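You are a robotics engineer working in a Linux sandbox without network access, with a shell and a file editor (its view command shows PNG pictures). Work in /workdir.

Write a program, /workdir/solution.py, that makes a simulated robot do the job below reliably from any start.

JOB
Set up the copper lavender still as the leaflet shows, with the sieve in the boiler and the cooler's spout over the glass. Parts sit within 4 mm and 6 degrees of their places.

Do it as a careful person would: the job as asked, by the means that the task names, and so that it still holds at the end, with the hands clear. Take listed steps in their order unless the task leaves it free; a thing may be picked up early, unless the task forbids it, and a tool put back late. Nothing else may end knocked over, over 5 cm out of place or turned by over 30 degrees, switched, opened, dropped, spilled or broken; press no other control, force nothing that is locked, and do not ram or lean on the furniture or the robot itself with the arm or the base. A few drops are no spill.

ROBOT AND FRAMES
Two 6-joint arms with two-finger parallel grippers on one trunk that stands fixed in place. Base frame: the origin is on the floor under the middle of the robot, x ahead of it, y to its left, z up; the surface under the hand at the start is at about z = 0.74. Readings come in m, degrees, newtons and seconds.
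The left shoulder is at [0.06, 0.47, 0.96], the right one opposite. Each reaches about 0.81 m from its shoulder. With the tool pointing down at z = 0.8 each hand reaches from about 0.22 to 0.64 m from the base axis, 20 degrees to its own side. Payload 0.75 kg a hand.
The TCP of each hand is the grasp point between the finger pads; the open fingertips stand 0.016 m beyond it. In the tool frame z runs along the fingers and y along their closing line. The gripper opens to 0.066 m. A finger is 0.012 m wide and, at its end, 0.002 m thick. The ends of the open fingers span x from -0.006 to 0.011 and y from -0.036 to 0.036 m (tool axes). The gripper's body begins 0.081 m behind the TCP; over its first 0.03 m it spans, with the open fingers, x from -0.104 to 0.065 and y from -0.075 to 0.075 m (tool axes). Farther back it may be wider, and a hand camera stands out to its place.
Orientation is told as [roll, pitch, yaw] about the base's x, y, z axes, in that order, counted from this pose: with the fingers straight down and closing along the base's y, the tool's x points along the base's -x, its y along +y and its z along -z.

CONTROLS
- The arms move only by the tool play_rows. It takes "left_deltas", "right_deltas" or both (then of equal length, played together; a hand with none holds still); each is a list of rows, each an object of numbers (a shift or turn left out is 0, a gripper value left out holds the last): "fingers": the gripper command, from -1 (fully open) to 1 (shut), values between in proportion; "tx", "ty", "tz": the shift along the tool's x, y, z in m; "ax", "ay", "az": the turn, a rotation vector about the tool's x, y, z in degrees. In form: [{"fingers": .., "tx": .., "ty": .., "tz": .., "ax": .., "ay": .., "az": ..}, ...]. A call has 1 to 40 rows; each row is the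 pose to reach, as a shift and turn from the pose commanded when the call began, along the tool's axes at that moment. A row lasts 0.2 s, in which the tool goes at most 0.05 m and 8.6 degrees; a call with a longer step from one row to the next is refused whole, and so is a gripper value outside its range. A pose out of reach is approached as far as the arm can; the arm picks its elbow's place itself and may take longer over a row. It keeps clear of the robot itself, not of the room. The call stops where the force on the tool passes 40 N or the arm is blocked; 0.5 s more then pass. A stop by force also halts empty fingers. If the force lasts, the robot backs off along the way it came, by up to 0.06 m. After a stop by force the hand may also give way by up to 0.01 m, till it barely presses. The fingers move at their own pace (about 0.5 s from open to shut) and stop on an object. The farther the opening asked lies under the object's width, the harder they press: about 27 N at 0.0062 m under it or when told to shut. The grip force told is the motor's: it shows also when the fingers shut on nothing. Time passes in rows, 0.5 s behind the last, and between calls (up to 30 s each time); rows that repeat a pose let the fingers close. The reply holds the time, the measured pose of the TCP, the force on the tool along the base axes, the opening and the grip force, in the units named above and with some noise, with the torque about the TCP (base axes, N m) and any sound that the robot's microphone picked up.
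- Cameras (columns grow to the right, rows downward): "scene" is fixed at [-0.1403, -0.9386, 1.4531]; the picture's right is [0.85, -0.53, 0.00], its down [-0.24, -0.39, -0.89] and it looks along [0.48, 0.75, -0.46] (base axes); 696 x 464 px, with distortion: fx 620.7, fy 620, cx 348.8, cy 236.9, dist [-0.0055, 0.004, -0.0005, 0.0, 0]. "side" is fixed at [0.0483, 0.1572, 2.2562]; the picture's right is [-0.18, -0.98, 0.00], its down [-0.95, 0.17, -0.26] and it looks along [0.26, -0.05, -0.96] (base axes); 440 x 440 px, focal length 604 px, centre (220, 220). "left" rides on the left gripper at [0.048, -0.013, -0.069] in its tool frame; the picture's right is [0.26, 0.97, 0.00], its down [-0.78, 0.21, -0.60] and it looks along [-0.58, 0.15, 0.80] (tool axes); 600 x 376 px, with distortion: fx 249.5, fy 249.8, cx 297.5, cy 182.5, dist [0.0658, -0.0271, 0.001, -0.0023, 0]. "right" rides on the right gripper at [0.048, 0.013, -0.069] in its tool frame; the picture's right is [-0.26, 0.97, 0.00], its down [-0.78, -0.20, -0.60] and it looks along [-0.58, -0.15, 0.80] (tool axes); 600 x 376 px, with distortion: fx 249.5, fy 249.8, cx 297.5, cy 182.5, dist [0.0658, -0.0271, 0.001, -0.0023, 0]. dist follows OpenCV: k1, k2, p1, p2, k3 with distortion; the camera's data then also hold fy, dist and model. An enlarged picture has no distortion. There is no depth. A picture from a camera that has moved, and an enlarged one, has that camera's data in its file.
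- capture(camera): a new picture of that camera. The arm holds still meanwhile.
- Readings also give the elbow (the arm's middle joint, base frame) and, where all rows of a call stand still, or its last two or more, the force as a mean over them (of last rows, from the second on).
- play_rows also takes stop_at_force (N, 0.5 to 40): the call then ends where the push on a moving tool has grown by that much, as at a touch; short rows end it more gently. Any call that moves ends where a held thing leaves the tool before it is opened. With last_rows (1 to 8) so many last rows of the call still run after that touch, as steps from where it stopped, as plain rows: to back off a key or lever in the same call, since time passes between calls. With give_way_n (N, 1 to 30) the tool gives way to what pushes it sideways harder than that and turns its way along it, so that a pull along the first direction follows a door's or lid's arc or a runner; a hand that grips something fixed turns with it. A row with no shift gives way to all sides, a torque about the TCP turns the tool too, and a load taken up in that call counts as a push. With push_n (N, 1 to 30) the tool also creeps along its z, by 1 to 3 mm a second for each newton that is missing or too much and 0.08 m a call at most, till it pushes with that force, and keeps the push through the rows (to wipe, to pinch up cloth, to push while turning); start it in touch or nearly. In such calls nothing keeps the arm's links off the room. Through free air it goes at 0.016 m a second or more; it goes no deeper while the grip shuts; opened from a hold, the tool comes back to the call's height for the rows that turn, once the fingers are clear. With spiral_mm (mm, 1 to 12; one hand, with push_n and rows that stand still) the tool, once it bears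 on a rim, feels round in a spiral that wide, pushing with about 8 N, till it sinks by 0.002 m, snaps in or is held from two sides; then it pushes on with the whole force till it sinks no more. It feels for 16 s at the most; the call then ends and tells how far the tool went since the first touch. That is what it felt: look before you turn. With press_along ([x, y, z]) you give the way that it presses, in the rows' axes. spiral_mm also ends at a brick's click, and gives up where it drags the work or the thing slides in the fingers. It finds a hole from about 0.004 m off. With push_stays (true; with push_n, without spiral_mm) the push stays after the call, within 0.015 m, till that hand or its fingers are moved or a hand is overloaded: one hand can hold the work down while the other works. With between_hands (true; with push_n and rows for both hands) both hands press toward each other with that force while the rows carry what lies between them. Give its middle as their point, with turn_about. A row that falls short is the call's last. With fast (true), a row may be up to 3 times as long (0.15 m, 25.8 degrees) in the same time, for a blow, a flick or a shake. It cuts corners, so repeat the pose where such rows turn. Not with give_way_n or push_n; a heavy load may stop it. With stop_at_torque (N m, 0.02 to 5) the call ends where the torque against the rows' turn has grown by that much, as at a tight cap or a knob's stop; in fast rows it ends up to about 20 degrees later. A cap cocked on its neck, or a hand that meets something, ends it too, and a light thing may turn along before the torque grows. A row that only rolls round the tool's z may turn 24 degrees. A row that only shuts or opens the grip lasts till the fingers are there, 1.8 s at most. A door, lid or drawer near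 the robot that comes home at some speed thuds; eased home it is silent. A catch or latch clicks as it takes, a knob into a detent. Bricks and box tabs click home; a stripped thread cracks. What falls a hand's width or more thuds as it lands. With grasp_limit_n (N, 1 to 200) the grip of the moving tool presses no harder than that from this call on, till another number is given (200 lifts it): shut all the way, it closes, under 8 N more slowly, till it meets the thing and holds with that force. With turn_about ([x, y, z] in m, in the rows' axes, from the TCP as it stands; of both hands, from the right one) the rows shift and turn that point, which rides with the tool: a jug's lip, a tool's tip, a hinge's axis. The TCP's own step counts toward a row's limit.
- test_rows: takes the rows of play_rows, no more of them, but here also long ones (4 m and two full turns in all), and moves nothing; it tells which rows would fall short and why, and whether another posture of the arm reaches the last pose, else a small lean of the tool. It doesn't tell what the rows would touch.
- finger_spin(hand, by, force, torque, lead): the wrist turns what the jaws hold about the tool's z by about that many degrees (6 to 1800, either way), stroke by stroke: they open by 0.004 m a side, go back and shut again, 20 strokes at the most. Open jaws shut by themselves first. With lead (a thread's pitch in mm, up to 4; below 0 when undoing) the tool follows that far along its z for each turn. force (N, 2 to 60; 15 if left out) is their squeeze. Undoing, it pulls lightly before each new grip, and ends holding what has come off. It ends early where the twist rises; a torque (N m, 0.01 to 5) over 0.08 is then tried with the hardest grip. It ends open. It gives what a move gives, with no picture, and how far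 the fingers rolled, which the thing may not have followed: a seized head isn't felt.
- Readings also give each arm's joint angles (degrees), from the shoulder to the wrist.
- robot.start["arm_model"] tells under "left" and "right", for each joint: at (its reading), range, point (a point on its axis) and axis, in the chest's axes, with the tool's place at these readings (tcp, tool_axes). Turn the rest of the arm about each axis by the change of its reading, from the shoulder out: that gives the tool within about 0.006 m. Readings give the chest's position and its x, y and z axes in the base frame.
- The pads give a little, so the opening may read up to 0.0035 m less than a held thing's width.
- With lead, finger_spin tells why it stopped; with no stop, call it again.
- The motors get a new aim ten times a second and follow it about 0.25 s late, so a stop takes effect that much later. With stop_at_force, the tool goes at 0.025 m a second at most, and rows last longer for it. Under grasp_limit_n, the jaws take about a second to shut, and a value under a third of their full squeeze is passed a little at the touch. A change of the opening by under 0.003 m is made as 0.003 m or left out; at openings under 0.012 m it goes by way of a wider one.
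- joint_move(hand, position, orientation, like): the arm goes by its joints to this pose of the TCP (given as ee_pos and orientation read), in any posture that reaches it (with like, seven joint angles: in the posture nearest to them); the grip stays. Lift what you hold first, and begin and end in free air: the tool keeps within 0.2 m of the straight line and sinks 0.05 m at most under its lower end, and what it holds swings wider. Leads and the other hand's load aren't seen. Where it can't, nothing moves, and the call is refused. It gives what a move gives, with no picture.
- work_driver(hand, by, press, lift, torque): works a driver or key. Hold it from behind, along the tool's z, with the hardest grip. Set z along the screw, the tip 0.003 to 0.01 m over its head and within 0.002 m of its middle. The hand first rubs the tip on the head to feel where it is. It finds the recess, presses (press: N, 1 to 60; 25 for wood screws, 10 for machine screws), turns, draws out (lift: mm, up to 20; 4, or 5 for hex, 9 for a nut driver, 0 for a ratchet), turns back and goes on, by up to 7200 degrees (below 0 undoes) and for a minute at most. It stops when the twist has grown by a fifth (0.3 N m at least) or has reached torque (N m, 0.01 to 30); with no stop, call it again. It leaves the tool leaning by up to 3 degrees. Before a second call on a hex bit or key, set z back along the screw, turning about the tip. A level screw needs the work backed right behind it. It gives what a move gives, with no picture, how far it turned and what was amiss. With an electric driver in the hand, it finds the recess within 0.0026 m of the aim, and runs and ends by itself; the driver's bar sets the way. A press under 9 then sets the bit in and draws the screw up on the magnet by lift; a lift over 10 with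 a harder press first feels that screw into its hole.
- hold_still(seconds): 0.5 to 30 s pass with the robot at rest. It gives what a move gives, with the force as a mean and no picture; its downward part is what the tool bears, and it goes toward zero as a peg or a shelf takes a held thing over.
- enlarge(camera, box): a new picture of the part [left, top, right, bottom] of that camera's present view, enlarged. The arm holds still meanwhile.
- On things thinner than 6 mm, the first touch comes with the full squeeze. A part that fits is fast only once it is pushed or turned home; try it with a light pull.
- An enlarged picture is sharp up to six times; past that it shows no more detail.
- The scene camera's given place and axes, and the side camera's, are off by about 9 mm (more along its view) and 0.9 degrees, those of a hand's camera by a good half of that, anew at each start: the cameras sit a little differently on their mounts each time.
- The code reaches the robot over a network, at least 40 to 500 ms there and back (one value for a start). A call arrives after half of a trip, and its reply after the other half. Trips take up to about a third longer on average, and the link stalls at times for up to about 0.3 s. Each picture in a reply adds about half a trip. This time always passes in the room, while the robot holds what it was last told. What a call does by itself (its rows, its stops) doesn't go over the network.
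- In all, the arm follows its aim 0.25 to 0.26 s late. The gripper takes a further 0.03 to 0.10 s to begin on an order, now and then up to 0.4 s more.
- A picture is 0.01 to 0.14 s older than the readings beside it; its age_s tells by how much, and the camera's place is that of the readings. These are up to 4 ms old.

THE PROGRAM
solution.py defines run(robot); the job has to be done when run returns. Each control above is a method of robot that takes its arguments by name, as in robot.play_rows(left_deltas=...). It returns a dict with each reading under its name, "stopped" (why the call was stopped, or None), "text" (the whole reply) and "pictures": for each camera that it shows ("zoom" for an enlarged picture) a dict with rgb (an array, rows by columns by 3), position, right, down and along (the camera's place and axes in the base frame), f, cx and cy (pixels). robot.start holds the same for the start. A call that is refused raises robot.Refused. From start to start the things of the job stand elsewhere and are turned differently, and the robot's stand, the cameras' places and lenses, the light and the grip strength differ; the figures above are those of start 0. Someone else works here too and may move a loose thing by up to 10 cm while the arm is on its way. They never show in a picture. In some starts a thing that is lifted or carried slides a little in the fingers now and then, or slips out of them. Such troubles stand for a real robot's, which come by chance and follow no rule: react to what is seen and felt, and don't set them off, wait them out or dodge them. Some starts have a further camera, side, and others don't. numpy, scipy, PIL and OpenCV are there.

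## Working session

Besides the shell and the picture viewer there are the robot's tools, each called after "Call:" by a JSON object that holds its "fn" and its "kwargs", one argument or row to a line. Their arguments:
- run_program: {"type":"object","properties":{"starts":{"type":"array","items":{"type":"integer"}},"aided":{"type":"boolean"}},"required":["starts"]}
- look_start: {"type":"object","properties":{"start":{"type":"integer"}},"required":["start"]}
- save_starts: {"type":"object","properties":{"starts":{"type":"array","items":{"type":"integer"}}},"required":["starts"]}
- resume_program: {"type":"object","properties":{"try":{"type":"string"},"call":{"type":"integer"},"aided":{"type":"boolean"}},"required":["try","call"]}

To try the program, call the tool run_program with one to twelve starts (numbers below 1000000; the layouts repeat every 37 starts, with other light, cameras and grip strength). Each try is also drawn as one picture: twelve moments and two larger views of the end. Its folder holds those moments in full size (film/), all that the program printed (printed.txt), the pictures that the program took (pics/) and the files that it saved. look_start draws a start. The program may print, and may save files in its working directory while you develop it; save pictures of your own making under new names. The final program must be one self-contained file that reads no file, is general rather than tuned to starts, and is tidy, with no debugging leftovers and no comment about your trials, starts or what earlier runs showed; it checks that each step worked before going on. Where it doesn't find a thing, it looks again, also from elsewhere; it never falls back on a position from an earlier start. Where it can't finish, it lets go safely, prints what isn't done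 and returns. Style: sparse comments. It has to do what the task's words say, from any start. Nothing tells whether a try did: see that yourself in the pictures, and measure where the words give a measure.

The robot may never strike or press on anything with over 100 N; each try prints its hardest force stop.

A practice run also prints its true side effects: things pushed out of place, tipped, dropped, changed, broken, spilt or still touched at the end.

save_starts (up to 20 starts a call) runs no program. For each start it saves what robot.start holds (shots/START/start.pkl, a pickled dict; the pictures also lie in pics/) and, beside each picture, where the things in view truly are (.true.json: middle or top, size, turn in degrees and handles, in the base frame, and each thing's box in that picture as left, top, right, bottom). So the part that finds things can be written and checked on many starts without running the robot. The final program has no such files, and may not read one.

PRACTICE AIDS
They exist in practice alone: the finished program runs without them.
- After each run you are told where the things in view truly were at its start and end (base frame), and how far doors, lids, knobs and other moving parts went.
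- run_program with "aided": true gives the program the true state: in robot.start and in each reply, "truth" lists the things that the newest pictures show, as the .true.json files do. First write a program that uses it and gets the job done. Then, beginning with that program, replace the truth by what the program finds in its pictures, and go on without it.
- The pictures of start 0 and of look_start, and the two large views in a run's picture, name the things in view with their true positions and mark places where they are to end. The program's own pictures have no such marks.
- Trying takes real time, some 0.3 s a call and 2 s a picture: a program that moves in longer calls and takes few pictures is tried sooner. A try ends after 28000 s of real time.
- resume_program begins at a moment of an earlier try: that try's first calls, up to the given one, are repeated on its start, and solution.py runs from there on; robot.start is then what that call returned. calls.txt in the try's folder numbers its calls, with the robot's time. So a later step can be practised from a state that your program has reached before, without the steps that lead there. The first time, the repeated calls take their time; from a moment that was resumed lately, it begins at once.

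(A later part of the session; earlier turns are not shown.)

```bash
cd /workdir; cat src/f_locate.py src/g_plan.py src/h_handle.py
```

```text
# ---------------------------------------------------------------- locating the loose parts

SURE = 0.33
AREA = [(0.05, -0.12), (0.05, -0.36), (-0.16, -0.36), (-0.16, -0.12),
        (0.05, 0.12), (0.05, 0.36), (-0.16, 0.36), (-0.16, 0.12)]


def ground(cell, P):
    """The height of the table, the board or the stand's plate under the points."""
    z = TABLE_Z
    for body, half, rise in ((cell.board, (0.16, 0.34), 0.012), (cell.stand, (0.075, 0.13), 0.016)):
        z = z + rise * (np.abs(carry(inverse(body.T), P)[..., :2]) < half).all(-1)
    return z


def attitudes(kind, upright):
    """The ways that a loose part may be turned."""
    turns = about(2, np.arange(1 if len(kind.shape.solids) < 3 else 12) * 30 * DEG)
    return turns if upright else np.concatenate([swing(EZ, axis) @ turns for axis in sphere(70)])


def resting(cell, shape, spots, turns):
    """Poses of the shape over each spot, turned in each way, down on the ground."""
    rise = -((shape.corners - shape.centre) @ turns[:, 2].T).min(0)
    centre = np.c_[spots[:, :2], ground(cell, spots)][:, None] + np.outer(rise, EZ)
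    return pose(centre - turns @ shape.centre, turns).reshape(-1, 4, 4)


def hovering(cell, part):
    P = carry(part.world(), part.shape.corners)
    return (P[:, 2] - ground(cell, P)).min()


def busy_spots(maps, spots, most):
    """The spots that show the most edges in all pictures."""
    total = seen = 0
    for m in maps:
        y, x = m.pixels(m.view.project(spots))
        blur = 0.012 * m.scale
        density = (cv2.GaussianBlur(m.image(m.bold), (0, 0), blur)
                   / (cv2.GaussianBlur(m.open.astype(np.float32), (0, 0), blur) + 0.1))
        total, seen = total + np.log1p(density[y, x] * m.scale / 10) * m.open[y, x], seen + m.open[y, x]
    return spots[np.argsort(-total / (seen + 0.3))[:most]]


def evidence(edges, body=None):
    """The edge support of a body, lessened where little of it was in sight."""
    support, count = agreement(edges, body)
    return support * count / (count + 25)


def find_spin(views, part, things):
    """Turns the cooler or the coil about its axis till its pipe fits best. Returns how well that is."""
    T, scores, spins = part.T, [], np.arange(0, 360, 8 if not part.kind.round else 30) * DEG
    for spin in spins:
        part.T = T @ pose(R=about(2, spin))
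        edges = [Edges(v, part, [b for b in things if b is not part] + [part], 5) for v in views if v.faces(part)]
        support = np.concatenate([e.support(1.6)[e.solid == 1] for e in edges] + [np.zeros(12)])
        scores.append(support.mean())
    part.T = T @ pose(R=about(2, spins[np.argmax(scores)]))
    return max(scores)


def steady(cell, part):
    """Sets a part that stands nearly upright exactly on its ground."""
    axis = part.T[:3, 2]
    if angle(axis, EZ) < 6 * DEG and abs(part.T[2, 3] - ground(cell, part.T[:3, 3])) < 0.005 and part.kind.seat is not None:
        part.T = nudged(part.T, np.r_[0, 0, 0, turn_of(swing(axis, EZ))], part.pivot)
        part.T[2, 3] = ground(cell, part.T[:3, 3])
        part.doubt(2, 0.3, 0.4)
    else:
        part.doubt(2, 3)


def tried(cell, name, T, views):
    """The evidence for a part as fitted from the pose T, and that part."""
    part, things = Part(name, T), cell.things()
    edges = fit(views, [part], [part], things, keep=False)
    if len(part.shape.solids) == 2 and evidence(edges) > 0.2:
        part.spin_seen = find_spin(views, part, things)
        edges = fit(views, [part], [part], things, wide=False, keep=False)
    return evidence(edges), part


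def flipped(part):
    return nudged(part.T, np.r_[0, 0, 0, math.pi * part.T[:3, 0]], part.pivot)


def overlap(a, b):
    """Whether two parts would take up the same room."""
    apart = norm(a.centre() - b.centre())
    if apart > a.shape.radius + b.shape.radius:
        return False
    inside = b.shape.distance(carry(inverse(b.world()) @ a.world(), a.shape.skin(0.006))) < -MM
    return inside.mean() > 0.02 or apart < 0.02


def locate(cell, names, views, spots, hints=()):
    """Looks for the named parts near the spots, and enters those that the pictures leave no doubt about.
    Hints are (name, pose) to be tried as well."""
    found = [tried(cell, name, T, views) for name, T in hints]
    for upright in (True, False):
        wanted = [n for n in names if n not in cell.parts]
        if not wanted:
            return
        maps = [EdgeMap(v, (v.eye()[2] - TABLE_Z - 0.03) / 0.85, cell.things(), cell.parts.values()) for v in views]
        likely = busy_spots(maps, spots, 200 * len(wanted) + 300)
        for name in wanted:
            kind = KIT[name]
            T = resting(cell, kind.shape, likely, attitudes(kind, upright))
            T, score = hunt(maps, kind.shape, T, [0.006, 0.004, 0.002], cell.rng, len(kind.shape.solids) < 3, most=100)
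            fits = [tried(cell, name, T[k], views) for k in np.nonzero(score[:4] >= min(score[0], 0.7 * score[0]))[0]]
            fits.append(tried(cell, name, flipped(max(fits, key=lambda f: f[0])[1]), views))
            found += [(worth - 20 * max(abs(hovering(cell, part)) - 0.004, 0), part) for worth, part in fits]
        CANDIDATES.append(list(found))  #dbg
        for worth, part in sorted(found, key=lambda f: -f[0]):
            if (worth > SURE + 0.11 * upright and part.name not in cell.parts
                    and not any(overlap(part, b) for b in cell.parts.values() if not b.seated)):
                steady(cell, part)
                cell.parts[part.name] = part
                part.worth = worth  #dbg
                print("found", part.name, "%.2f" % worth, part.centre().round(3), "tilt %.0f" % (angle(part.T[:3, 2], EZ) / DEG), getattr(part, "spin_seen", ""))  #dbg
CANDIDATES = []  #dbg


def spots_near(cell, centre, reach):
    x, y = grid(np.arange(-0.36, 0.165, 0.007), np.arange(-0.58, 0.58, 0.007))
    spots = carry(cell.board.T, np.c_[x, y, 0 * x + 0.028])
    return spots[norm((spots - centre)[:, :2]) < reach]


def scan(cell, target, distance, radius, subjects=()):
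    """Looks at the target from a side that it was not lately seen from."""
    used = [sight for point, sight in cell.looked if norm(point - target) < 0.08][-3:]
    arm = cell.face(target, distance, used)
    views, edges = cell.observe(arm, subjects, [(target, radius)])
    cell.looked.append((target, unit(target - views[0].eye())))
    return views, edges


def survey(cell):
    """Looks over the whole work area till every part is found."""
    views = []
    for _ in range(3):
        for x, y in AREA:
            views += scan(cell, carry(cell.board.T, [x, y, 0.03]), 0.42, 0.15)[0][1:]
        if "swan neck" not in cell.parts:
            worth, neck = tried(cell, "swan neck", cell.board.T @ NECK_ON_POSTS, views)
            if worth > SURE:
                neck.doubt(2, 1.5)
                cell.parts[neck.name] = neck
        locate(cell, list(KIT), views[-16:], spots_near(cell, WORK_AREA, 1.0))
        if len(cell.parts) == len(KIT):
            return
    raise Trouble("not found: " + ", ".join(n for n in KIT if n not in cell.parts))


def inspect(cell, name):
    """Makes sure of a loose part's pose by close looks from two sides, and seeks it if it has gone."""
    last = cell.parts.get(name)
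    for distance, radius, reach in ((0.27, 0.075, 0.025), (0.4, 0.17, 0.16)) if last else ():
        cell.parts.pop(name, None)
        cell.keep_out.append(last)
        try:
            target = last.centre()
            target[2] = min(target[2], TABLE_Z + 0.15)
            views = [scan(cell, target, distance, radius)[0][-1] for _ in range(2)]
            for _ in range(3):
                cell.parts.pop(name, None)
                locate(cell, [name], views, spots_near(cell, target, reach), [(name, last.T)])
                if name != "cooler" or name not in cell.parts or cell.parts[name].spin_seen > 0.22:
                    break
                views.append(scan(cell, cell.parts[name].centre(), 0.27, 0.075)[0][-1])
        finally:
            cell.keep_out.remove(last)
        if name in cell.parts:
            return cell.parts[name] if reach < 0.1 else inspect(cell, name)
    survey(cell)
    return inspect(cell, name)
# ---------------------------------------------------------------- choosing grips

SET_DOWN_COST = 6.0
DROPS = [0.0, 0.003, 0.006, 0.009, 0.013, 0.018]


class Grips:
    """All ways to hold a kind of part, as tool poses in its frame. The grips of one row differ only by a turn
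    about the axis of a round part, so it can be picked by one of them and put down by another."""

    known = {}

    def __init__(self, kind):
        around, rows = np.arange(0, 360, 10) * DEG, []
        tilts = np.arange(-170, 190, 5 if kind.round else 10) * DEG
        for radius, middle, axis, reach, cost in kind.grips:
            width, base = 2 * radius * MM, pose(np.array(middle) * MM, swing(EZ, axis))
            wide = min(FULL_OPENING, width + 0.028)
            tilt, heading = grid(tilts, around)
            G = base @ pose(R=hand_turn(heading, tilt)) @ pose(-np.array([PAD_X, 0, reach]) * MM)
            G = G.reshape(len(tilts), -1, 4, 4) if kind.round else G[:, None]
            G = G[self.room(kind, G[:, 0], width + 0.002, 0) > 0]
            room = np.min([self.room(kind, G[:, 0], wide, back) for back in (0, 0.012, 0.03, 0.05)], 0)
            rows += [(g, width, wide, cost + 2 * max(0, 1 - r / 0.005)) for g, r in zip(G, room) if r > 0.002]
        self.G, self.width, self.wide, self.cost = map(np.array, zip(*rows))

    @staticmethod
    def room(kind, G, opening, back):
        balls = hand_balls(opening)
        parts = (carry(g, balls[:, :3] - EZ * back) for g in np.array_split(G, len(G) // 300 + 1))
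        return np.concatenate([(kind.shape.distance(P.reshape(-1, 3)).reshape(P.shape[:2]) - balls[:, 3]).min(1)
                               for P in parts])

    @classmethod
    def of(cls, name):
        if name not in cls.known:
            cls.known[name] = cls(KIT[name])
        return cls.known[name]


def tightness(clear):
    return np.where(clear > 0.0012, 5 * np.maximum(0, 1 - clear / 0.012) ** 2, np.inf)


def lift_of(name, seated):
    return KIT[name].clear + 0.015 if seated else 0.02


def blindness(cell, arm, T):
    """From 0 to 1, how little of the still the camera shows above the fingers at the tool poses T."""
    marks = np.concatenate([carry(b.world(), thinned(b.shape.skin(0.01), 0.025))
                            for b in cell.things() if b is cell.stand or getattr(b, "seated", False)])
    Q = carry(inverse(T @ arm.mount.T), marks)
    x, y = np.moveaxis(Q[..., :2] / np.maximum(Q[..., 2:], 1e-3), -1, 0)
    shown = (np.abs(x) < 1.1) & (y > -0.68) & (y < -0.25)
    return np.exp(-(shown * (0.2 / norm(Q)) ** 2).sum(1) / 12)


def station(cell, arm, name, T, seated=False, picking=False, rows=None):
    """For each grip, what it costs the arm to pick or put down the part at the pose T."""
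    grips, things = Grips.of(name), cell.obstacles([cell.parts.get(name)])
    tool = (T @ grips.G).reshape(-1, 4, 4)
    row = np.repeat(np.arange(len(grips.G)), grips.G.shape[1])
    cost = np.where((tool[:, 2, 2] < 0.15) & (True if rows is None else rows[row]), 0.0, np.inf)
    lift = lift_of(name, seated)
    ways = [(0, 0, 1.0), (0.025, 0, 0.5), (0.055, 0, 0.3), (0, lift / 2, 0.5), (0, lift, 0.5)]
    joints = np.zeros((len(ways), len(tool), 6))
    for k, (back, up, weight) in enumerate(ways):
        live = np.isfinite(cost)
        if not live.any():
            break
        joints[k, live] = arm.joints(shifted(tool[live] @ pose(-EZ * back), EZ * up))
        cost[live] += weight * strain(joints[k, live]) + 3 * norm(joints[k, live] - joints[0, live]) ** 2
    for (back, up, weight), Q in zip(ways, joints):
        opening = grips.width if up else grips.wide if picking else np.minimum(grips.wide, grips.width + 0.005 + back / 3)
        for w in np.unique(opening):
            live = np.isfinite(cost) & (opening[row] == w)
            if live.any():
                cost[live] += weight * tightness(arm_gap(arm, Q[live], w, things))
    live = np.isfinite(cost)
    if live.any():
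        lever = norm((carry(T, KIT[name].balance) - carry(tool[live], np.array([PAD_X, 0, 9]) * MM))[:, :2])
        cost[live] += (lever / 0.035) ** 2 + (3 * blindness(cell, arm, shifted(tool[live], EZ * lift / 2)) if seated else 0)
    return cost.reshape(grips.G.shape[:2])


class Stop:
    """A place where a part lies or may be put, with each arm's costs there."""

    def __init__(self, cell, name, T, extra=0.0, seated=False, picking=False, drop=0.0):
        self.T, self.extra, self.seated, self.drop = T, extra, seated, drop
        self.costs = {arm: station(cell, arm, name, shifted(T, EZ * drop), seated, picking) for arm in cell.arms}
        self.least = {arm: c.min(1) for arm, c in self.costs.items()}


class Hop:
    """The cheapest way to take a part from one stop to another."""

    def __init__(self, name, start, end):
        grips = Grips.of(name)
        totals = {arm: grips.cost + start.least[arm] + end.least[arm] for arm in start.least}
        self.arm = min(totals, key=lambda arm: totals[arm].min())
        self.row = int(totals[self.arm].argmin())
        self.cost, self.start, self.end = totals[self.arm][self.row] + end.extra, start, end
        self.width, self.wide = grips.width[self.row], grips.wide[self.row]
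        self.grip = grips.G[self.row, start.costs[self.arm][self.row].argmin()]
        self.tool_at_end = end.T @ grips.G[self.row, end.costs[self.arm][self.row].argmin()]


def free_spots(cell, part):
    """Level places, clear of other things, that the arms reach easily."""
    x, y = grid(np.arange(-0.3, 0.13, 0.02), np.arange(-0.5, 0.5, 0.02))
    spots = carry(cell.board.T, np.c_[x, y, 0 * x])
    r = np.abs(part.shape.corners[:, :2]).max() + 0.008
    heights = np.array([ground(cell, spots + [dx, dy, 0]) for dx in (-r, r) for dy in (-r, r)])
    spots[:, 2] = heights[0]
    spots = spots[(np.ptp(heights, axis=0) == 0) & (spots[:, 2] < TABLE_Z + 0.02) & (spots[:, 0] > 0.3)]
    posts = [carry(cell.board.T, s.at) for s in BOARD.solids[1:]]
    marks = np.concatenate([carry(b.world(), b.shape.skin(0.01)) for b in cell.things([part, cell.board])] + [posts])
    room = cKDTree(marks[:, :2]).query(spots[:, :2])[0] - r
    reach = np.array([norm((spots - arm.shoulder)[:, :2]) for arm in cell.arms])
    chosen = []
    for wish in (np.abs(reach[0] - 0.45), np.abs(reach[1] - 0.45), reach.max(0) - 0.5):
        cost = 8 * wish + 2 * norm(spots - part.centre()) + 25 * np.maximum(0.07 - room, 0) + np.where(room > 0.02, 0, np.inf)
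        for _ in range(2):
            chosen.append(spots[cost.argmin()])
            cost[norm(spots - chosen[-1]) < 0.08] += 10
    return thinned(np.array(chosen), 0.03)


def set_downs(cell, part, lying):
    """Poses in which the part can be put down on the way."""
    if part.kind.seat is None:
        return [cell.board.T @ NECK_ON_POSTS]
    yaws = about(2, np.arange(0, 360, 60 if lying or not part.kind.round else 360) * DEG)
    poses = resting(cell, part.shape, np.zeros((1, 3)), yaws @ about(1, math.pi / 2) if lying else yaws)
    poses = shifted(poses, -EZ * ground(cell, np.zeros(3)))
    return [shifted(T, spot) for spot in free_spots(cell, part) for T in poses]


def plan(cell, part, seat):
    """The first hop of the cheapest way to bring the part to its seat, set down on the way if need be."""
    name = part.name
    here = Stop(cell, name, part.T, seated=hovering(cell, part) > 0.006 or part.kind.seat is None, picking=True)
    goals = [Stop(cell, name, seat, 350 * drop, True, drop=drop) for drop in DROPS[:None if name == "spirit burner" else 1]]

    def onward(stop):
        return min((Hop(name, stop, goal) for goal in goals), key=lambda hop: hop.cost)

    best = onward(here)
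    total, upright = best.cost, []
    least = min(goal.extra + c.min() for goal in goals for c in goal.least.values())
    for lying in (False, True):
        if total < least + SET_DOWN_COST * (1 + lying) or lying and part.T[2, 2] > -0.7:
            break
        stops = [Stop(cell, name, T, SET_DOWN_COST, part.kind.seat is None, True) for T in set_downs(cell, part, lying)]
        for stop in stops:
            stop.rest = min([onward(stop).cost] + [Hop(name, stop, s).cost + s.rest for s in upright])
            hop = Hop(name, here, stop)
            if hop.cost + stop.rest < total:
                best, total = hop, hop.cost + stop.rest
        upright = stops
    if not np.isfinite(total):
        raise Trouble(f"no grip brings the {name} to its place")
    best.last = best.end in goals
    tilt = lambda T: "%.0f%s" % (angle(T[:3, 2], -EZ) / DEG, "u" if T[2, 0] < 0 else "o")  #dbg
    print("plan", name, best.arm.name, "last" if best.last else "set down %s" % best.end.T[:3, 3].round(2), "cost %.1f/%.1f (%.1f %.1f)" % (best.cost, total, here.least[best.arm][best.row], best.end.least[best.arm][best.row]), "width %.0f" % (best.width / MM), "tilts", tilt(part.T @ best.grip), tilt(best.tool_at_end), "drop", best.end.drop, (best.arm.joints(best.tool_at_end) / DEG).round())  #dbg
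    return best


def seat_of(cell, name):
    """Where the part belongs, going by where its support is."""
    kind = KIT[name]
    if kind.seat is not None:
        support = cell.stand if kind.on == "stand" else cell.parts[kind.on]
        T = support.world() @ kind.seat
        return pose(T[:3, 3], cell.stand.T[:3, :3] @ kind.seat[:3, :3])
    a = carry(cell.parts["cooling coil"].world(), np.array([0, 0, 82.3]) * MM)
    b = carry(cell.parts["onion head"].world(), np.array([0, 0, 48.2]) * MM)
    R = about(2, math.atan2(b[1] - a[1], b[0] - a[0]))
    return pose((a + b) / 2 - R @ np.array([67.5, 0, 19]) * MM, R)
# ---------------------------------------------------------------- picking and putting down

LOST = 0.17
GRIP_POINT = np.array([PAD_X, 0, 9]) * MM


def unspun(part, T, like):
    """The pose T of a part, spun about its axis to be as near to `like` as may be, if it is round."""
    return pose(T[:3, 3], swing(like[:3, 2], T[:3, 2]) @ like[:3, :3]) if part.kind.round else T


def watch(cell, arm, part, close_ups):
    """Looks at the part, and raises Trouble if it isn't where it was thought to be."""
    views, edges = cell.observe(arm, [part], close_ups)
    support, count = agreement(edges, part)
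    if count > 30 and support < LOST:
        raise Trouble(f"the {part.name} isn't where it was")
    return views


def pick(cell, hop, part):
    arm = hop.arm

    def aim(back):
        return unspun(part, part.T, hop.start.T) @ hop.grip @ pose(-EZ * back)

    cell.engage(arm)
    arm.set_opening(hop.wide, 0.02)
    cell.travel(arm, aim(0.055))
    for back in (0.02, 0):
        watch(cell, arm, part, [(part.centre(), part.shape.radius + 0.01)])
        arm.go(aim(back), 0.06)
    watch(cell, arm, part, [])
    arm.creep(aim(0), GRIP_POINT)
    arm.set_opening(hop.width + 0.004)
    arm.set_opening(max(hop.width - 0.01, 0), 0.004)
    print("closed", part.name, arm.opening, arm.squeeze, (difference(aim(0), arm.tool.T, GRIP_POINT) / UNITS).round(1))  #dbg
    if not -0.0045 < arm.opening - hop.width < 0.003 or arm.opening < 0.001:
        raise Trouble(f"the fingers didn't close well on the {part.name}")
    part.T, part.parent, arm.held, part.seated = inverse(arm.tool.T) @ part.T, arm.tool, part, False
    part.T[1, 3] -= carry(part.T, carry(hop.grip, GRIP_POINT))[1]
    part.doubt(1.5, 3)
    arm.go(shifted(arm.tool.T, EZ * lift_of(part.name, hop.start.seated)), 0.05)
    check_hold(cell, arm)


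def check_hold(cell, arm, close_ups=()):
    """Measures how the part lies in the fingers."""
    part = arm.held
    before = part.T
    views, edges = cell.observe(arm, [part], [(part.centre(), part.shape.radius + 0.01), *close_ups])
    if evidence(edges, part) < 0.25:
        part.T = before
        part.doubt(6, 12)
        edges = fit(views, [part], [part], cell.things())
        print("refit", evidence(edges), (difference(part.T, before, part.pivot) / UNITS).round(1))  #dbg
        if evidence(edges) < LOST:
            raise Trouble(f"the {part.name} has shifted in the fingers")
    part.doubt(1, 2)


def put_down(cell, hop, part):
    arm, kind = hop.arm, part.kind
    depth = kind.depth if hop.end.seated else 0

    def aim(height):
        T = seat_of(cell, part.name) if hop.last else hop.end.T
        return shifted(unspun(part, T, hop.tool_at_end @ part.T), EZ * height) @ inverse(part.T)

    cell.travel(arm, aim(lift_of(part.name, hop.end.seated)))
    check_hold(cell, arm)
    above = max(depth + 0.004, hop.end.drop)
    arm.creep(aim(lift_of(part.name, hop.end.seated)), part.T[:3, 3], 0.002)
    arm.go(aim(above), 0.05)
    if hop.end.seated:
        check_hold(cell, arm)
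        arm.creep(aim(above), part.T[:3, 3])
    for height in np.arange(depth - 0.012, 0.008, -0.025):
        arm.go(aim(height), 0.04, free=False)
        check_hold(cell, arm)
    if above > hop.end.drop:
        arm.go(aim(hop.end.drop - 0.001), 0.03, free=False)
    print("down", part.name, (difference(arm.tool.T, aim(0), part.T[:3, 3]) / UNITS).round(1))  #dbg
    if hop.end.seated:
        check_hold(cell, arm)
        print("seen", part.name, (difference(arm.tool.T, aim(0), part.T[:3, 3]) / UNITS).round(1))  #dbg
    rest = aim(0) @ part.T
    let_go(cell, arm, hop.wide)
    part.T = rest
    part.doubt(2, 3)
    watch(cell, arm, part, [(part.centre(), part.shape.radius + 0.01)])


def let_go(cell, arm, wide):
    """Opens the fingers as far as there is room, and draws them back."""
    part, width = arm.held, arm.opening + 0.001
    things = cell.obstacles([part])
    part.T, part.parent, arm.held = part.world(), None, None
    start = arm.tool.T
    for back in (0.02, 0.055):
        Q = arm.joints(between(arm.tool.T, start @ pose(-EZ * back), [0, 0.5, 1]))
        openings = np.linspace(min(width + 0.004, wide), wide, 6)
        room = [min(arm_gap(arm, Q, w, things).min() + 0.001, (w - width) / 2) for w in openings]
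        if openings[np.argmax(room)] > arm.opening + 0.003:
            arm.set_opening(openings[np.argmax(room)], 0.005)
        arm.go(start @ pose(-EZ * back), 0.05)


def misfit(cell, name):
    """How far a part is from its seat, in m and radians."""
    part, seat = cell.parts[name], seat_of(cell, name)
    d = difference(part.world(), unspun(part, seat, part.world()), part.pivot)
    return norm(d[:3]), norm(d[3:])


def bring(cell, name):
    """Takes a part one hop towards its seat."""
    part = inspect(cell, name)
    hop = plan(cell, part, seat_of(cell, name))
    pick(cell, hop, part)
    put_down(cell, hop, part)
    if hop.last:
        shift, tilt = misfit(cell, name)
        print("misfit", name, "%.1f mm %.1f deg" % (shift / MM, tilt / DEG))  #dbg
        part.seated = shift < 0.003 and tilt < 4 * DEG
        if part.seated:
            part.doubt(0.6, 0.5)
```

```bash
cd /workdir; cat tools/mk.py tools/dev.py tools/fake.py tools/plant.py tools/x5.py tools/replay.py tools/truth.py tools/surv.py
```

```text
import sys; sys.path.insert(0,'/workdir/tools')
import build
REC='''
import pickle, time
class _Log:
    n=0; f=open('log.pkl','wb'); t=0
    def append(s,x): s.n+=1; pickle.dump(x,s.f); s.f.flush(); s.t=x[2].get('t',s.t)
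    def __len__(s): return s.n
LOG=_Log()
class Rec:
    def __init__(s,r): s.r=r; s.start=r.start; s.Refused=r.Refused; LOG.append(('start',{},r.start))
    def __getattr__(s,n):
        def f(**k):
            try: out=getattr(s.r,n)(**k)
            except s.Refused as e: LOG.append((n,k,{'refused':str(e)})); raise
            LOG.append((n,k,out)); return out
        return f
import builtins
_F=open('dbg.txt','w',buffering=1)
def print(*a): builtins.print('[%d]'%len(LOG),*a,file=_F)
np.set_printoptions(precision=4,suppress=True,linewidth=200)

'''
if __name__=='__main__':
    open('/workdir/solution.py','w').write(build.source()+REC+open(sys.argv[1]).read())
import sys,pickle,time,glob,os
sys.path.insert(0,'/workdir/tools')
import build; S=build.load()
from S import *
from truth import truth,start
from mont import mont
np.set_printoptions(precision=4,suppress=True,linewidth=170)
def overlay(view,edges,scale=2,crop=None,label=None):
    im=cv2.resize(view.rgb,None,fx=scale,fy=scale,interpolation=cv2.INTER_CUBIC)
    for e in edges:
        if e.view is not view or not e.count: continue
        for uv,s in zip(e.uv,e.support()):
            c=(0,255,0) if s>0.35 else ((0,255,255) if s>0.12 else (0,0,255))
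            cv2.circle(im,tuple(np.round(((uv+0.5)*scale-0.5)*16).astype(int)),14,c,-1,cv2.LINE_AA,4)
    if crop is not None:
        uv=np.concatenate([e.uv for e in edges if e.view is view and e.count and (crop is True or e.body is crop)])
        c=(uv.max(0)+uv.min(0))/2*scale; h=(uv.max(0)-uv.min(0)).max()*scale*0.56+6
        im=cv2.warpAffine(im,np.array([[2*h/440,0,c[0]-h],[0,2*h/440,c[1]-h]]),(440,440),flags=cv2.INTER_LINEAR|cv2.WARP_INVERSE_MAP)
    if label: cv2.putText(im,label,(4,16),0,0.5,(0,0,0),3); cv2.putText(im,label,(4,16),0,0.5,(255,255,255),1)
    return im
def ray(view,uv):
    xy=cv2.undistortPoints(np.array([[uv]],float),np.array([[view.f[0],0,view.c[0]],[0,view.f[1],view.c[1]],[0,0,1]]),view.dist)[0,0]
    W=view.frame.world(); return W[:3,3],unit(W[:3,:3]@np.r_[xy,1])
def on_z(view,uv,z):
    o,d=ray(view,uv); return o+d*(z-o[2])/d[2]
def tri(*pairs):
    A=np.zeros((3,3));b=np.zeros(3)
    for v,uv in pairs:
        o,d=ray(v,uv); M=np.eye(3)-np.outer(d,d); A+=M; b+=M@o
    return np.linalg.solve(A,b)
def rectify(view,T,u0,u1,v0,v1,ppm=6,grid=10):
    """plane spanned by T's x (right) and z (up), mm"""
    us=np.arange(u0,u1,1/ppm); vs=np.arange(v1,v0,-1/ppm); U,V=np.meshgrid(us,vs)
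    uv=view.project(carry(T,np.stack([U,0*U,V],-1).reshape(-1,3)*MM)).reshape(U.shape+(2,)).astype(np.float32)
    im=cv2.remap(view.rgb,uv,None,cv2.INTER_CUBIC); g=im.copy()
    for u in range(int(np.ceil(u0/grid))*grid,u1,grid): x=int((u-u0)*ppm); cv2.line(g,(x,0),(x,9999),(0,0,255),1); cv2.putText(im,str(u),(x+2,12),0,.4,(0,0,255),1);cv2.putText(g,str(u),(x+2,12),0,.4,(0,0,255),1)
    for v in range(int(np.ceil(v0/grid))*grid,v1,grid): y=int((v1-v)*ppm); cv2.line(g,(0,y),(9999,y),(0,0,255),1); cv2.putText(im,str(v),(2,y-2),0,.4,(0,0,255),1);cv2.putText(g,str(v),(2,y-2),0,.4,(0,0,255),1)
    return cv2.addWeighted(im,.55,g,.45,0)
"""a picture-less stand-in for quick syntax tests of motion code"""
from dev import *
class Fake:
    Refused=RuntimeError
    def __init__(s,st): s.start=start(st); s.T={h:pose(s.start[h+'_ee_pos'],Rotation.from_euler('xyz',s.start[h+'_orientation'],degrees=True).as_matrix()@FINGERS_DOWN) for h in('left','right')}; s.w={'left':.066,'right':.066}; s.t=0
    def rep(s):
        r={'stopped':None,'t':s.t}
        for h,T in s.T.items():
            r[h+'_ee_pos']=T[:3,3].copy(); r[h+'_orientation']=Rotation.from_matrix(T[:3,:3]@FINGERS_DOWN).as_euler('xyz',degrees=True); r[h+'_gripper_width']=s.w[h]; r[h+'_grasp_force']=0
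        return r
    def joint_move(s,hand,position,orientation,like): s.T[hand]=pose(position,Rotation.from_euler('xyz',orientation,degrees=True).as_matrix()@FINGERS_DOWN); return s.rep()
    def play_rows(s,**k):
        for h in s.T:
            if h+'_deltas' in k:
                d=k[h+'_deltas'][-1]; s.T[h]=s.T[h]@pose([d['tx'],d['ty'],d['tz']],turn(np.array([d['ax'],d['ay'],d['az']])*DEG)); s.w[h]=(1-d['fingers'])*.033; s.t+=.5+.2*len(k[h+'_deltas'])
        return s.rep()
from fake import *
import S
def true_cell(s):
    """cell from the truth; leaning directions are guessed"""
    t=truth(s); c=Cell(Fake(s)); tb=t['lavender still board']['centre'] if 'lavender still board' in t else (t['swan neck']['centre'][0]-.0475,t['swan neck']['centre'][1]+.29)
    c.board=Body('board',BOARD,pose([tb[0],tb[1],.74])); c.stand=Body('stand',STAND,c.board.T@STAND_ON_BOARD); c.keep_out=[Body('e',EASELS,c.board.T)]
    for n,k in KIT.items():
        if n=='swan neck': c.parts[n]=Part(n,c.board.T@NECK_ON_POSTS); continue
        if n not in t: continue
        ctr=np.array(t[n]['centre']); tl=t[n]['tilt']*DEG; yaw=(t[n]['yaw']-90)*DEG
        if tl<.05: R=about(2,yaw)
        elif tl<1:
            q=ctr-c.board.T[:3,3]; out=-EX if q[0]<-.13 else EY*np.sign(q[1]); R=turn(np.cross(EZ,out)*tl)
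        else: R=about(2,yaw+math.pi/2)@about(1,tl)
        p=Part(n,pose(ctr-R@k.shape.centre,R)); p.T[2,3]-=hovering(c,p); c.parts[n]=p
    return c
def plan_all(s,names=None):
    c=true_cell(s)
    for n in KIT:
        if n not in c.parts: c.parts[n]=Part(n,np.eye(4))
        else:
          for k in range(4):
            if names and not any(x in n for x in names): break
            p=c.parts[n]
            try: h=plan(c,p,seat_of(c,n))
            except Trouble as e: print(' ',e); break
            if h.last: break
            p.T=h.end.T
        c.parts[n].T=seat_of(c,n); c.parts[n].seated=True
if __name__=='__main__':
    names=[a for a in sys.argv[1:] if not a.isdigit()]
    for s in [int(a) for a in sys.argv[1:] if a.isdigit()]:
        t=time.time(); S.print=lambda *a:print(s,*a[1:]); plan_all(s,names)
        if not names: print('%.1fs'%(time.time()-t))
def run(robot):
    import traceback
    robot=Rec(robot); t0=time.time()
    cell=Cell(robot)
    try:
        cell.start(); survey(cell); del cell.keep_out[0]
        for name in KIT:
            for k in range(3):
                print('=====',name,LOG.t)
                bring(cell,name)
                if cell.parts[name].seated: break
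            else: raise Trouble('gave up')
        cell.travel(cell.busy,cell.parking(cell.busy))
    except Exception: builtins.print(traceback.format_exc()[-300:]); print(traceback.format_exc())
    import resource
    print('t',time.time()-t0,time.process_time(),LOG.t,resource.getrusage(0).ru_maxrss/1e3)
from dev import *
import S
def read_log(run):
    out=[]; f=open(glob.glob(f'/workdir/runs/*{run}/log.pkl')[-1] if not os.path.exists(run) else run,'rb')
    while True:
        try: out.append(pickle.load(f))
        except EOFError: return out
def log_of(r,s): return read_log('/workdir/runs/%03d_start%d/log.pkl'%(r,s))
class Done(BaseException): pass
class Replay:
    class Refused(Exception): pass
    def __init__(s,L,upto=1e9): s.L=L; s.i=1; s.start=L[0][2]; s.upto=upto
    def __getattr__(s,n):
        def f(**k):
            if s.i>=min(len(s.L),s.upto): raise Done('end')
            m,kk,r=s.L[s.i]
            if m!=n: raise Done(f'diverged at {s.i}: {n} vs {m}')
            s.i+=1
            if 'refused' in r: raise s.Refused(r['refused'])
            return r
        return f
def pics(L,idx,out='../view/a.png',cols=2,scale=1):
    ims=[]
    for i in idx:
        im=list(L[i][2]['pictures'].values())[0]['rgb'].copy(); cv2.putText(im,str(i),(4,16),0,.6,(0,0,0),3); cv2.putText(im,str(i),(4,16),0,.6,(255,255,255),1); ims.append(im)
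    mont(ims,out,cols,scale)
def shots(L,a,b): return [i for i in range(a,min(b+1,len(L))) if L[i][0] in('capture','enlarge')]
if __name__=='__main__':
    r,s,a,b=map(int,sys.argv[1:5]); L=log_of(r,s); idx=shots(L,a,b)
    if len(sys.argv)>5: idx=[i for i in idx if L[i][0]=='capture']
    pics(L,idx,cols=3 if len(idx)>4 else 2,scale=.7 if len(idx)>4 else 1)
    for i in range(a,min(b+1,len(L))):
        n,k,x=L[i]
        if 't' in x and n=='play_rows':
            h=list(k)[0].split('_')[0]; print(i,h,len(k[h+'_deltas']),'t',x['t'],'w',x[h+'_gripper_width'],'F',x[h+'_grasp_force'],x[h+'_contact_force'],x['stopped'] or '',[l for l in x['text'].split('\n') if 'sound' in l.lower()])
def commands(L):
    """absolute commanded poses for each play_rows call"""
    C={}; out={}
    for i,(n,k,r) in enumerate(L):
        if n=='joint_move' and 'refused' not in r: C[k['hand']]=pose(k['position'],Rotation.from_euler('xyz',k['orientation'],degrees=True).as_matrix()@FINGERS_DOWN)
        if n=='play_rows':
            h=list(k)[0].split('_')[0]; out[i]=np.array([C[h]@pose([d['tx'],d['ty'],d['tz']],turn(np.array([d['ax'],d['ay'],d['az']])*DEG)) for d in k[h+'_deltas']]); C[h]=out[i][-1]
    return out
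def rerun(r,s,upto=1e9,script=None,quiet=True):
    """runs the solution.py of that try on its log; returns the module's namespace"""
    L=log_of(r,s); src=open('/workdir/runs/%03d_start%d/solution.py'%(r,s)).read() if script is None else script
    ns={'__name__':'x'}; here=os.getcwd(); os.chdir('/tmp'); exec(compile(src,'solution.py','exec'),ns); os.chdir(here)
    R=Replay(L,upto); ns['Rec']=lambda r:r; ns['print']=(lambda *a:None) if quiet else (lambda *a:print('[%d]'%R.i,*a)); ns['KEEP']=True
    class Seen(dict):
        def append(s,x):
            s[R.i]=x
            for k in list(s)[:-14]: del s[k]
    ns['SEEN']=Seen(); C=ns['Cell']; init=C.__init__
    def init2(self,robot): ns['cell']=self; init(self,robot)
    C.__init__=init2
    try: ns['run'](R)
    except Done as e: print(e)
    return ns
def show(ns,keys,which=(0,1),out='../view/a.png',cols=2,scale=1):
    ims=[overlay(v,ns['SEEN'][k][1],1,label=str(k)) for k in keys for j,v in enumerate(ns['SEEN'][k][0]) if j in which]
    mont(ims,out,cols,scale)
import json,glob,pickle,numpy as np
def truth(s):
    d={}
    for c in ['side','scene','left','right']:
        try: j=json.load(open(f'/workdir/shots/{s}/pics/000_{c}.true.json'))
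        except Exception: continue
        for t in j['things']: d.setdefault(t['name'],t)
    return d
def start(s): return pickle.load(open(f'/workdir/shots/{s}/start.pkl','rb'))
from fake import *
import S
def true_pose_err(s,body,board):
    t=truth(s); tb=t['lavender still board']['centre'] if 'lavender still board' in t else (.55,-.02); Wt=pose([tb[0],tb[1],.74])@inverse(board.T)
    if body.name not in t: return None
    c=carry(Wt,body.centre()); ax=(Wt@body.world())[:3,2]
    return (c-t[body.name]['centre'])*1e3, angle(ax,EZ)/DEG, t[body.name]['tilt']
def load_survey(s,run='010'):
    L=pickle.load(open(f'/workdir/runs/{run}_start{s}/log.pkl','rb')); X=L[-1][2]; c=Cell(Fake(s))
    c.board=Body('board',BOARD,X['board']); c.stand=Body('stand',STAND,X['board']@STAND_ON_BOARD); out=[]
    for o in X['V']:
        tool=Frame(o['tool'],cov=o['cov']); vs=[]
        for j,key in((0,o['arm']),(1,'zoom')):
            v=View(L[o['i']+j][2]['pictures'][key],Frame(o['mount'],tool)); v.screens=[Body("finger", FINGERS[k], pose(EY * k * o['opening'] / 2), tool) for k in (-1, 1)]; vs.append(v)
        out.append((o['k'],*vs))
    return c,out
if __name__=='__main__':
  S.print=lambda *a:None
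  for s in map(int,sys.argv[2:]):
    c,V=load_survey(s); t=time.time(); S.CANDIDATES.clear(); vs=[z for k,w,z in V if str(k) in sys.argv[1]]
    w,b=tried(c,'swan neck',c.board.T@NECK_ON_POSTS,vs); b.worth=w; c.parts[b.name]=b
    locate(c,list(KIT),vs,spots_near(c,WORK_AREA,1))
    out=[]
    for n,b in c.parts.items():
        e=true_pose_err(s,b,c.board); oth=[f[0] for F in S.CANDIDATES for f in F if f[1].name==n and norm(f[1].centre()-b.centre())>.02]; riv=[f[0] for F in S.CANDIDATES for f in F if f[1].name!=n and norm(f[1].centre()-b.centre())<.025]
        o='%s %d/%d'%(n.split()[-1][:5],100*b.worth,100*max(oth+riv+[0]))
        if e is not None and (norm(e[0])>3.5 or abs(e[1]-e[2])>3): o+=' BAD %s %.0f/%.0f'%(e[0].round(),e[1],e[2])
        if n=='cooler' and n in truth(s): o+=' yaw %.0f spin %.2f'%((math.atan2(b.T[1,0],b.T[0,0])/DEG-truth(s)[n]['yaw']+270)%360-180,b.spin_seen)
        out.append(o)
    print(s,'%.0fs'%(time.time()-t),', '.join(out))
    for n in KIT:
        if n not in c.parts:
            print('   MISSING',n,[('%.2f'%f[0],norm(true_pose_err(s,f[1],c.board)[0]).round().item()) for F in S.CANDIDATES for f in F if f[1].name==n])
```

View /workdir/start0/pics/000_scene.png

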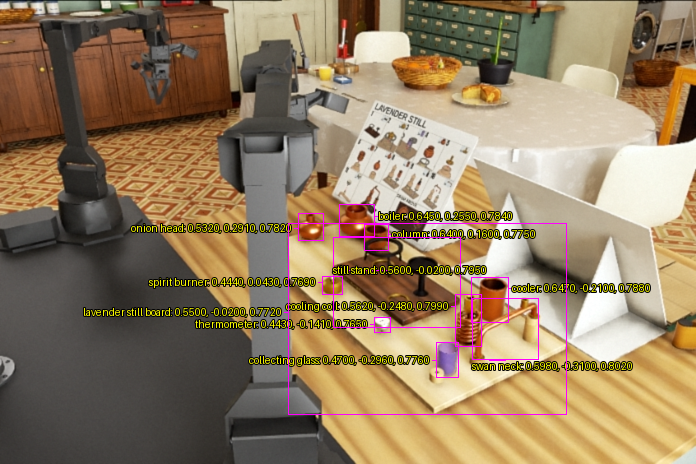

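```bash
cd /workdir; ls runs/011_start0 runs/011_start0/film; cut -c1-260 runs/011_start0/dbg.txt | grep -v "observe" | head -90; cat tools/build.py; cat tools/mont.py
```

```text
runs/011_start0:
calls.txt
dbg.txt
film
film.png
log.pkl
pics
printed.txt
solution.py

runs/011_start0/film:
00_0s.png
01_30s.png
02_57s.png
03_105s.png
04_135s.png
05_171s.png
06_223s.png
07_279s.png
08_350s.png
09_462s.png
10_579s.png
11_710s.png
[6] right mount [ 1.55  1.01 -8.55 -0.19  0.3   0.2 ] (0.7355061315517994, 265)
[8] right mount [ 1.58  1.13 -8.69 -0.17  0.33  0.27] (0.7196462010323932, 277)
[10] right mount [ 1.41  1.21 -8.35 -0.13  0.32  0.33] (0.6787056459034728, 294)
[11] right stand [0.562 0.001 0.764] [0.39 0.37 0.24]
[12] support 0.6009465281049826
[16] left mount [ 2.19  3.1  -2.96  0.15 -0.2   0.28] (0.6698464743445772, 288)
[18] left mount [ 2.34  3.04 -3.19  0.12 -0.24  0.26] (0.616810246280174, 301)
[20] left mount [ 2.21  3.01 -2.85  0.08 -0.26  0.23] (0.6572094945587498, 306)
[21] left stand [ 0.553 -0.043  0.772] [0.37 0.3  0.22]
[22] support 0.5241437573791233
[48] found collecting glass 0.60 [ 0.468 -0.274  0.777] tilt 180 
[48] found cooler 0.58 [ 0.648 -0.19   0.788] tilt 0 0.5239770419452937
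[48] found sieve 0.56 [0.368 0.188 0.757] tilt 0 
[48] found boiler 0.53 [0.65  0.276 0.784] tilt 0 
[48] found thermometer 0.52 [ 0.443 -0.119  0.765] tilt 0 
[48] found cooling coil 0.50 [ 0.561 -0.227  0.799] tilt 0 0.5972719147375579
[48] found spirit burner 0.49 [0.447 0.066 0.769] tilt 0 
[48] found onion head 0.47 [0.538 0.313 0.782] tilt 0 
[48] found column 0.45 [0.643 0.181 0.775] tilt 0 
[48] ===== spirit burner 60.0
[54] found spirit burner 0.44 [0.446 0.067 0.769] tilt 0 
[54] plan spirit burner left last cost 7.1/7.1 (0.1 2.7) width 5 tilts 25u 25u drop 0.006 [-38.  58.  46.  -5.  50.  -1.]
[65] closed spirit burner 0.0036 26.9 [-1.2  0.7 -1.   0.3  0.   0.2]
[76] down spirit burner [-1.1  0.5  2.8  0.   0.2 -0.2]
[78] seen spirit burner [-0.8 -0.2  4.5 -0.1  0.  -0.2]
[84] misfit spirit burner 0.8 mm 0.2 deg
[84] ===== collecting glass 119.9
[91] found collecting glass 0.66 [ 0.468 -0.274  0.776] tilt 0 
[91] plan collecting glass right last cost 0.2/0.2 (0.1 0.1) width 36 tilts 15u 15u drop 0.0 [42. 50. 59. -9. 58. 48.]
[102] closed collecting glass 0.0343 26.8 [-0.5  0.6 -1.  -0.1  0.2  0.2]
[115] down collecting glass [ 1.1  0.9  2.1 -0.1 -0.2  0.1]
[117] seen collecting glass [ 1.4  0.6  2.2 -0.1 -0.2  0. ]
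[122] misfit collecting glass 1.6 mm 0.2 deg
[122] ===== boiler 177.4
[129] found boiler 0.57 [0.651 0.275 0.784] tilt 0 
[129] plan boiler left last cost 0.4/0.4 (0.1 0.2) width 56 tilts 35u 35u drop 0.0 [-33.  48.  54. -25.  45.  33.]
[142] closed boiler 0.0554 26.9 [ 0.5 -0.8 -0.1 -0.1  0.  -0.2]
[154] down boiler [ 0.4  0.4 -0.5 -0.2 -0.1  0. ]
[156] seen boiler [ 0.6  0.5 -0.5 -0.  -0.  -0. ]
[161] misfit boiler 2.3 mm 0.0 deg
[161] ===== sieve 236.6
[167] found sieve 0.37 [0.369 0.188 0.757] tilt 0 
[167] plan sieve left last cost 0.4/0.4 (0.2 0.2) width 13 tilts 35u 35u drop 0.0 [-42.  47.  53.  13.  47. -34.]
[180] closed sieve 0.0116 25.3 [-0.8  0.5 -0.4  0.1  0.1 -0.2]
[194] down sieve [ 0.1  0.1  0.6  0.1 -0.2 -0.2]
[196] seen sieve [ 0.2  0.1  0.4 -0.1  0.2 -0.2]
[202] misfit sieve 0.5 mm 0.3 deg
[202] ===== column 294.0
[208] found column 0.50 [0.645 0.18  0.775] tilt 0 
[208] plan column left last cost 0.6/0.6 (0.3 0.3) width 56 tilts 35u 35u drop 0.0 [-37.  45.  56.  -6.  43.  -0.]
[221] closed column 0.0551 25.6 [-0.2 -0.2 -0.4  0.1 -0.1 -0.2]
[232] down column [ 0.7 -1.   2.5 -0.2 -0.2 -0.1]
[234] seen column [ 0.2 -0.1  2.4 -0.3 -0.2 -0.1]
[239] misfit column 0.6 mm 0.2 deg
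[239] ===== onion head 342.0
[251] found onion head 0.47 [0.485 0.283 0.782] tilt 0 
[257] found onion head 0.47 [0.484 0.283 0.782] tilt 0 
[257] plan onion head left last cost 0.8/0.8 (0.1 0.7) width 22 tilts 45o 45o drop 0.0 [ -30.   42.   55.  -40.   50. -129.]
[269] closed onion head 0.0198 26.9 [-0.2  0.4 -1.   0.2 -0.2 -0.2]
[281] down onion head [ 0.1 -0.5 -0.2 -0.  -0.1  0.2]
[283] seen onion head [ 0.  -0.4 -0.3  0.   0.   0.1]
[288] misfit onion head 1.0 mm 0.9 deg
[288] ===== cooler 408.4
[295] found cooler 0.56 [ 0.647 -0.19   0.788] tilt 0 0.6184477440822475
[295] plan cooler right last cost 0.9/0.9 (0.8 0.1) width 52 tilts 30u 30u drop 0.0 [ 33.  43.  60.  14.  47. -22.]
[307] closed cooler 0.0521 25.9 [0.  0.2 0.1 0.1 0.  0. ]
[318] down cooler [ 0.1  0.4 -0.7  0.1 -0.  -0.1]
[320] seen cooler [-0.1  0.6 -0.4  0.   0.   0.2]
[325] misfit cooler 1.1 mm 0.1 deg
[325] ===== cooling coil 461.7
[331] found cooling coil 0.54 [ 0.561 -0.227  0.799] tilt 0 0.6257104178470629
[331] plan cooling coil right last cost 0.6/0.6 (0.1 0.5) width 22 tilts 55o 55o drop 0.0 [21. 48. 58. 61. 62. 89.]
[344] closed cooling coil 0.0211 25.9 [ 0.  -0.7 -0.5 -0.2  0.1  0.1]
[363] down cooling coil [-0.   1.3  0.5  0.5  0.5 -0.3]
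[365] seen cooling coil [ 1.4 -0.6 -0.4 -0.6 -0.4 -0.3]
[371] misfit cooling coil 1.2 mm 1.2 deg
[371] ===== swan neck 533.7
[377] found swan neck 0.57 [ 0.595 -0.29   0.802] tilt 0 
[377] plan swan neck right last cost 3.4/3.4 (3.1 0.3) width 11 tilts 46o 46o drop 0.0 [ 42.  37.  58. -10.  39. 133.]
[389] closed swan neck 0.0109 27.1 [-0.1  0.3  0.4  0.2 -0.1  0. ]
[405] down swan neck [ 3.   1.3  4.5  0.5 -0.6 -0.1]
[407] seen swan neck [2.7 3.2 1.9 2.8 0.3 2.2]
[412] misfit swan neck 3.3 mm 3.8 deg
[412] ===== swan neck 606.9
[418] found swan neck 0.47 [ 0.58  -0.002  0.968] tilt 1 
[418] plan swan neck right last cost 0.5/0.5 (0.3 0.3) width 11 tilts 44o 44o drop 0.0 [ 37.  39.  55.  15.  42. 115.]
[431] closed swan neck 0.0109 24.5 [-0.9 -0.5 -1.7 -0.1  0.4 -0.1]
[442] down swan neck [ 1.6  1.1  3.7  0.7 -0.3 -0.3]
[444] seen swan neck [0.8 3.1 1.3 3.1 1.1 1.3]
[449] misfit swan neck 0.4 mm 3.8 deg
import glob,types,sys
def source(skip=()):
    return '\n\n'.join(open(f).read() for f in sorted(glob.glob('/workdir/src/*.py')) if not any(k in f for k in skip))
def load():
    m=types.ModuleType('S'); sys.modules['S']=m
    for f in sorted(glob.glob('/workdir/src/*.py')): exec(compile(open(f).read(),f,'exec'),m.__dict__)
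    return m
import sys
from PIL import Image
def mont(files,out,cols=2,scale=1.0):
    ims=[f if isinstance(f,Image.Image) else (Image.open(f).convert('RGB') if isinstance(f,str) else Image.fromarray(f)) for f in files]
    if scale!=1: ims=[i.resize((int(i.width*scale),int(i.height*scale)),Image.LANCZOS) for i in ims]
    w=max(i.width for i in ims); h=max(i.height for i in ims)
    W=Image.new('RGB',(w*cols,h*((len(ims)+cols-1)//cols)))
    for k,i in enumerate(ims): W.paste(i,((k%cols)*w,(k//cols)*h))
    W.save(out)
if __name__=='__main__':
    mont(sys.argv[4:],sys.argv[1],int(sys.argv[2]),float(sys.argv[3]))
```

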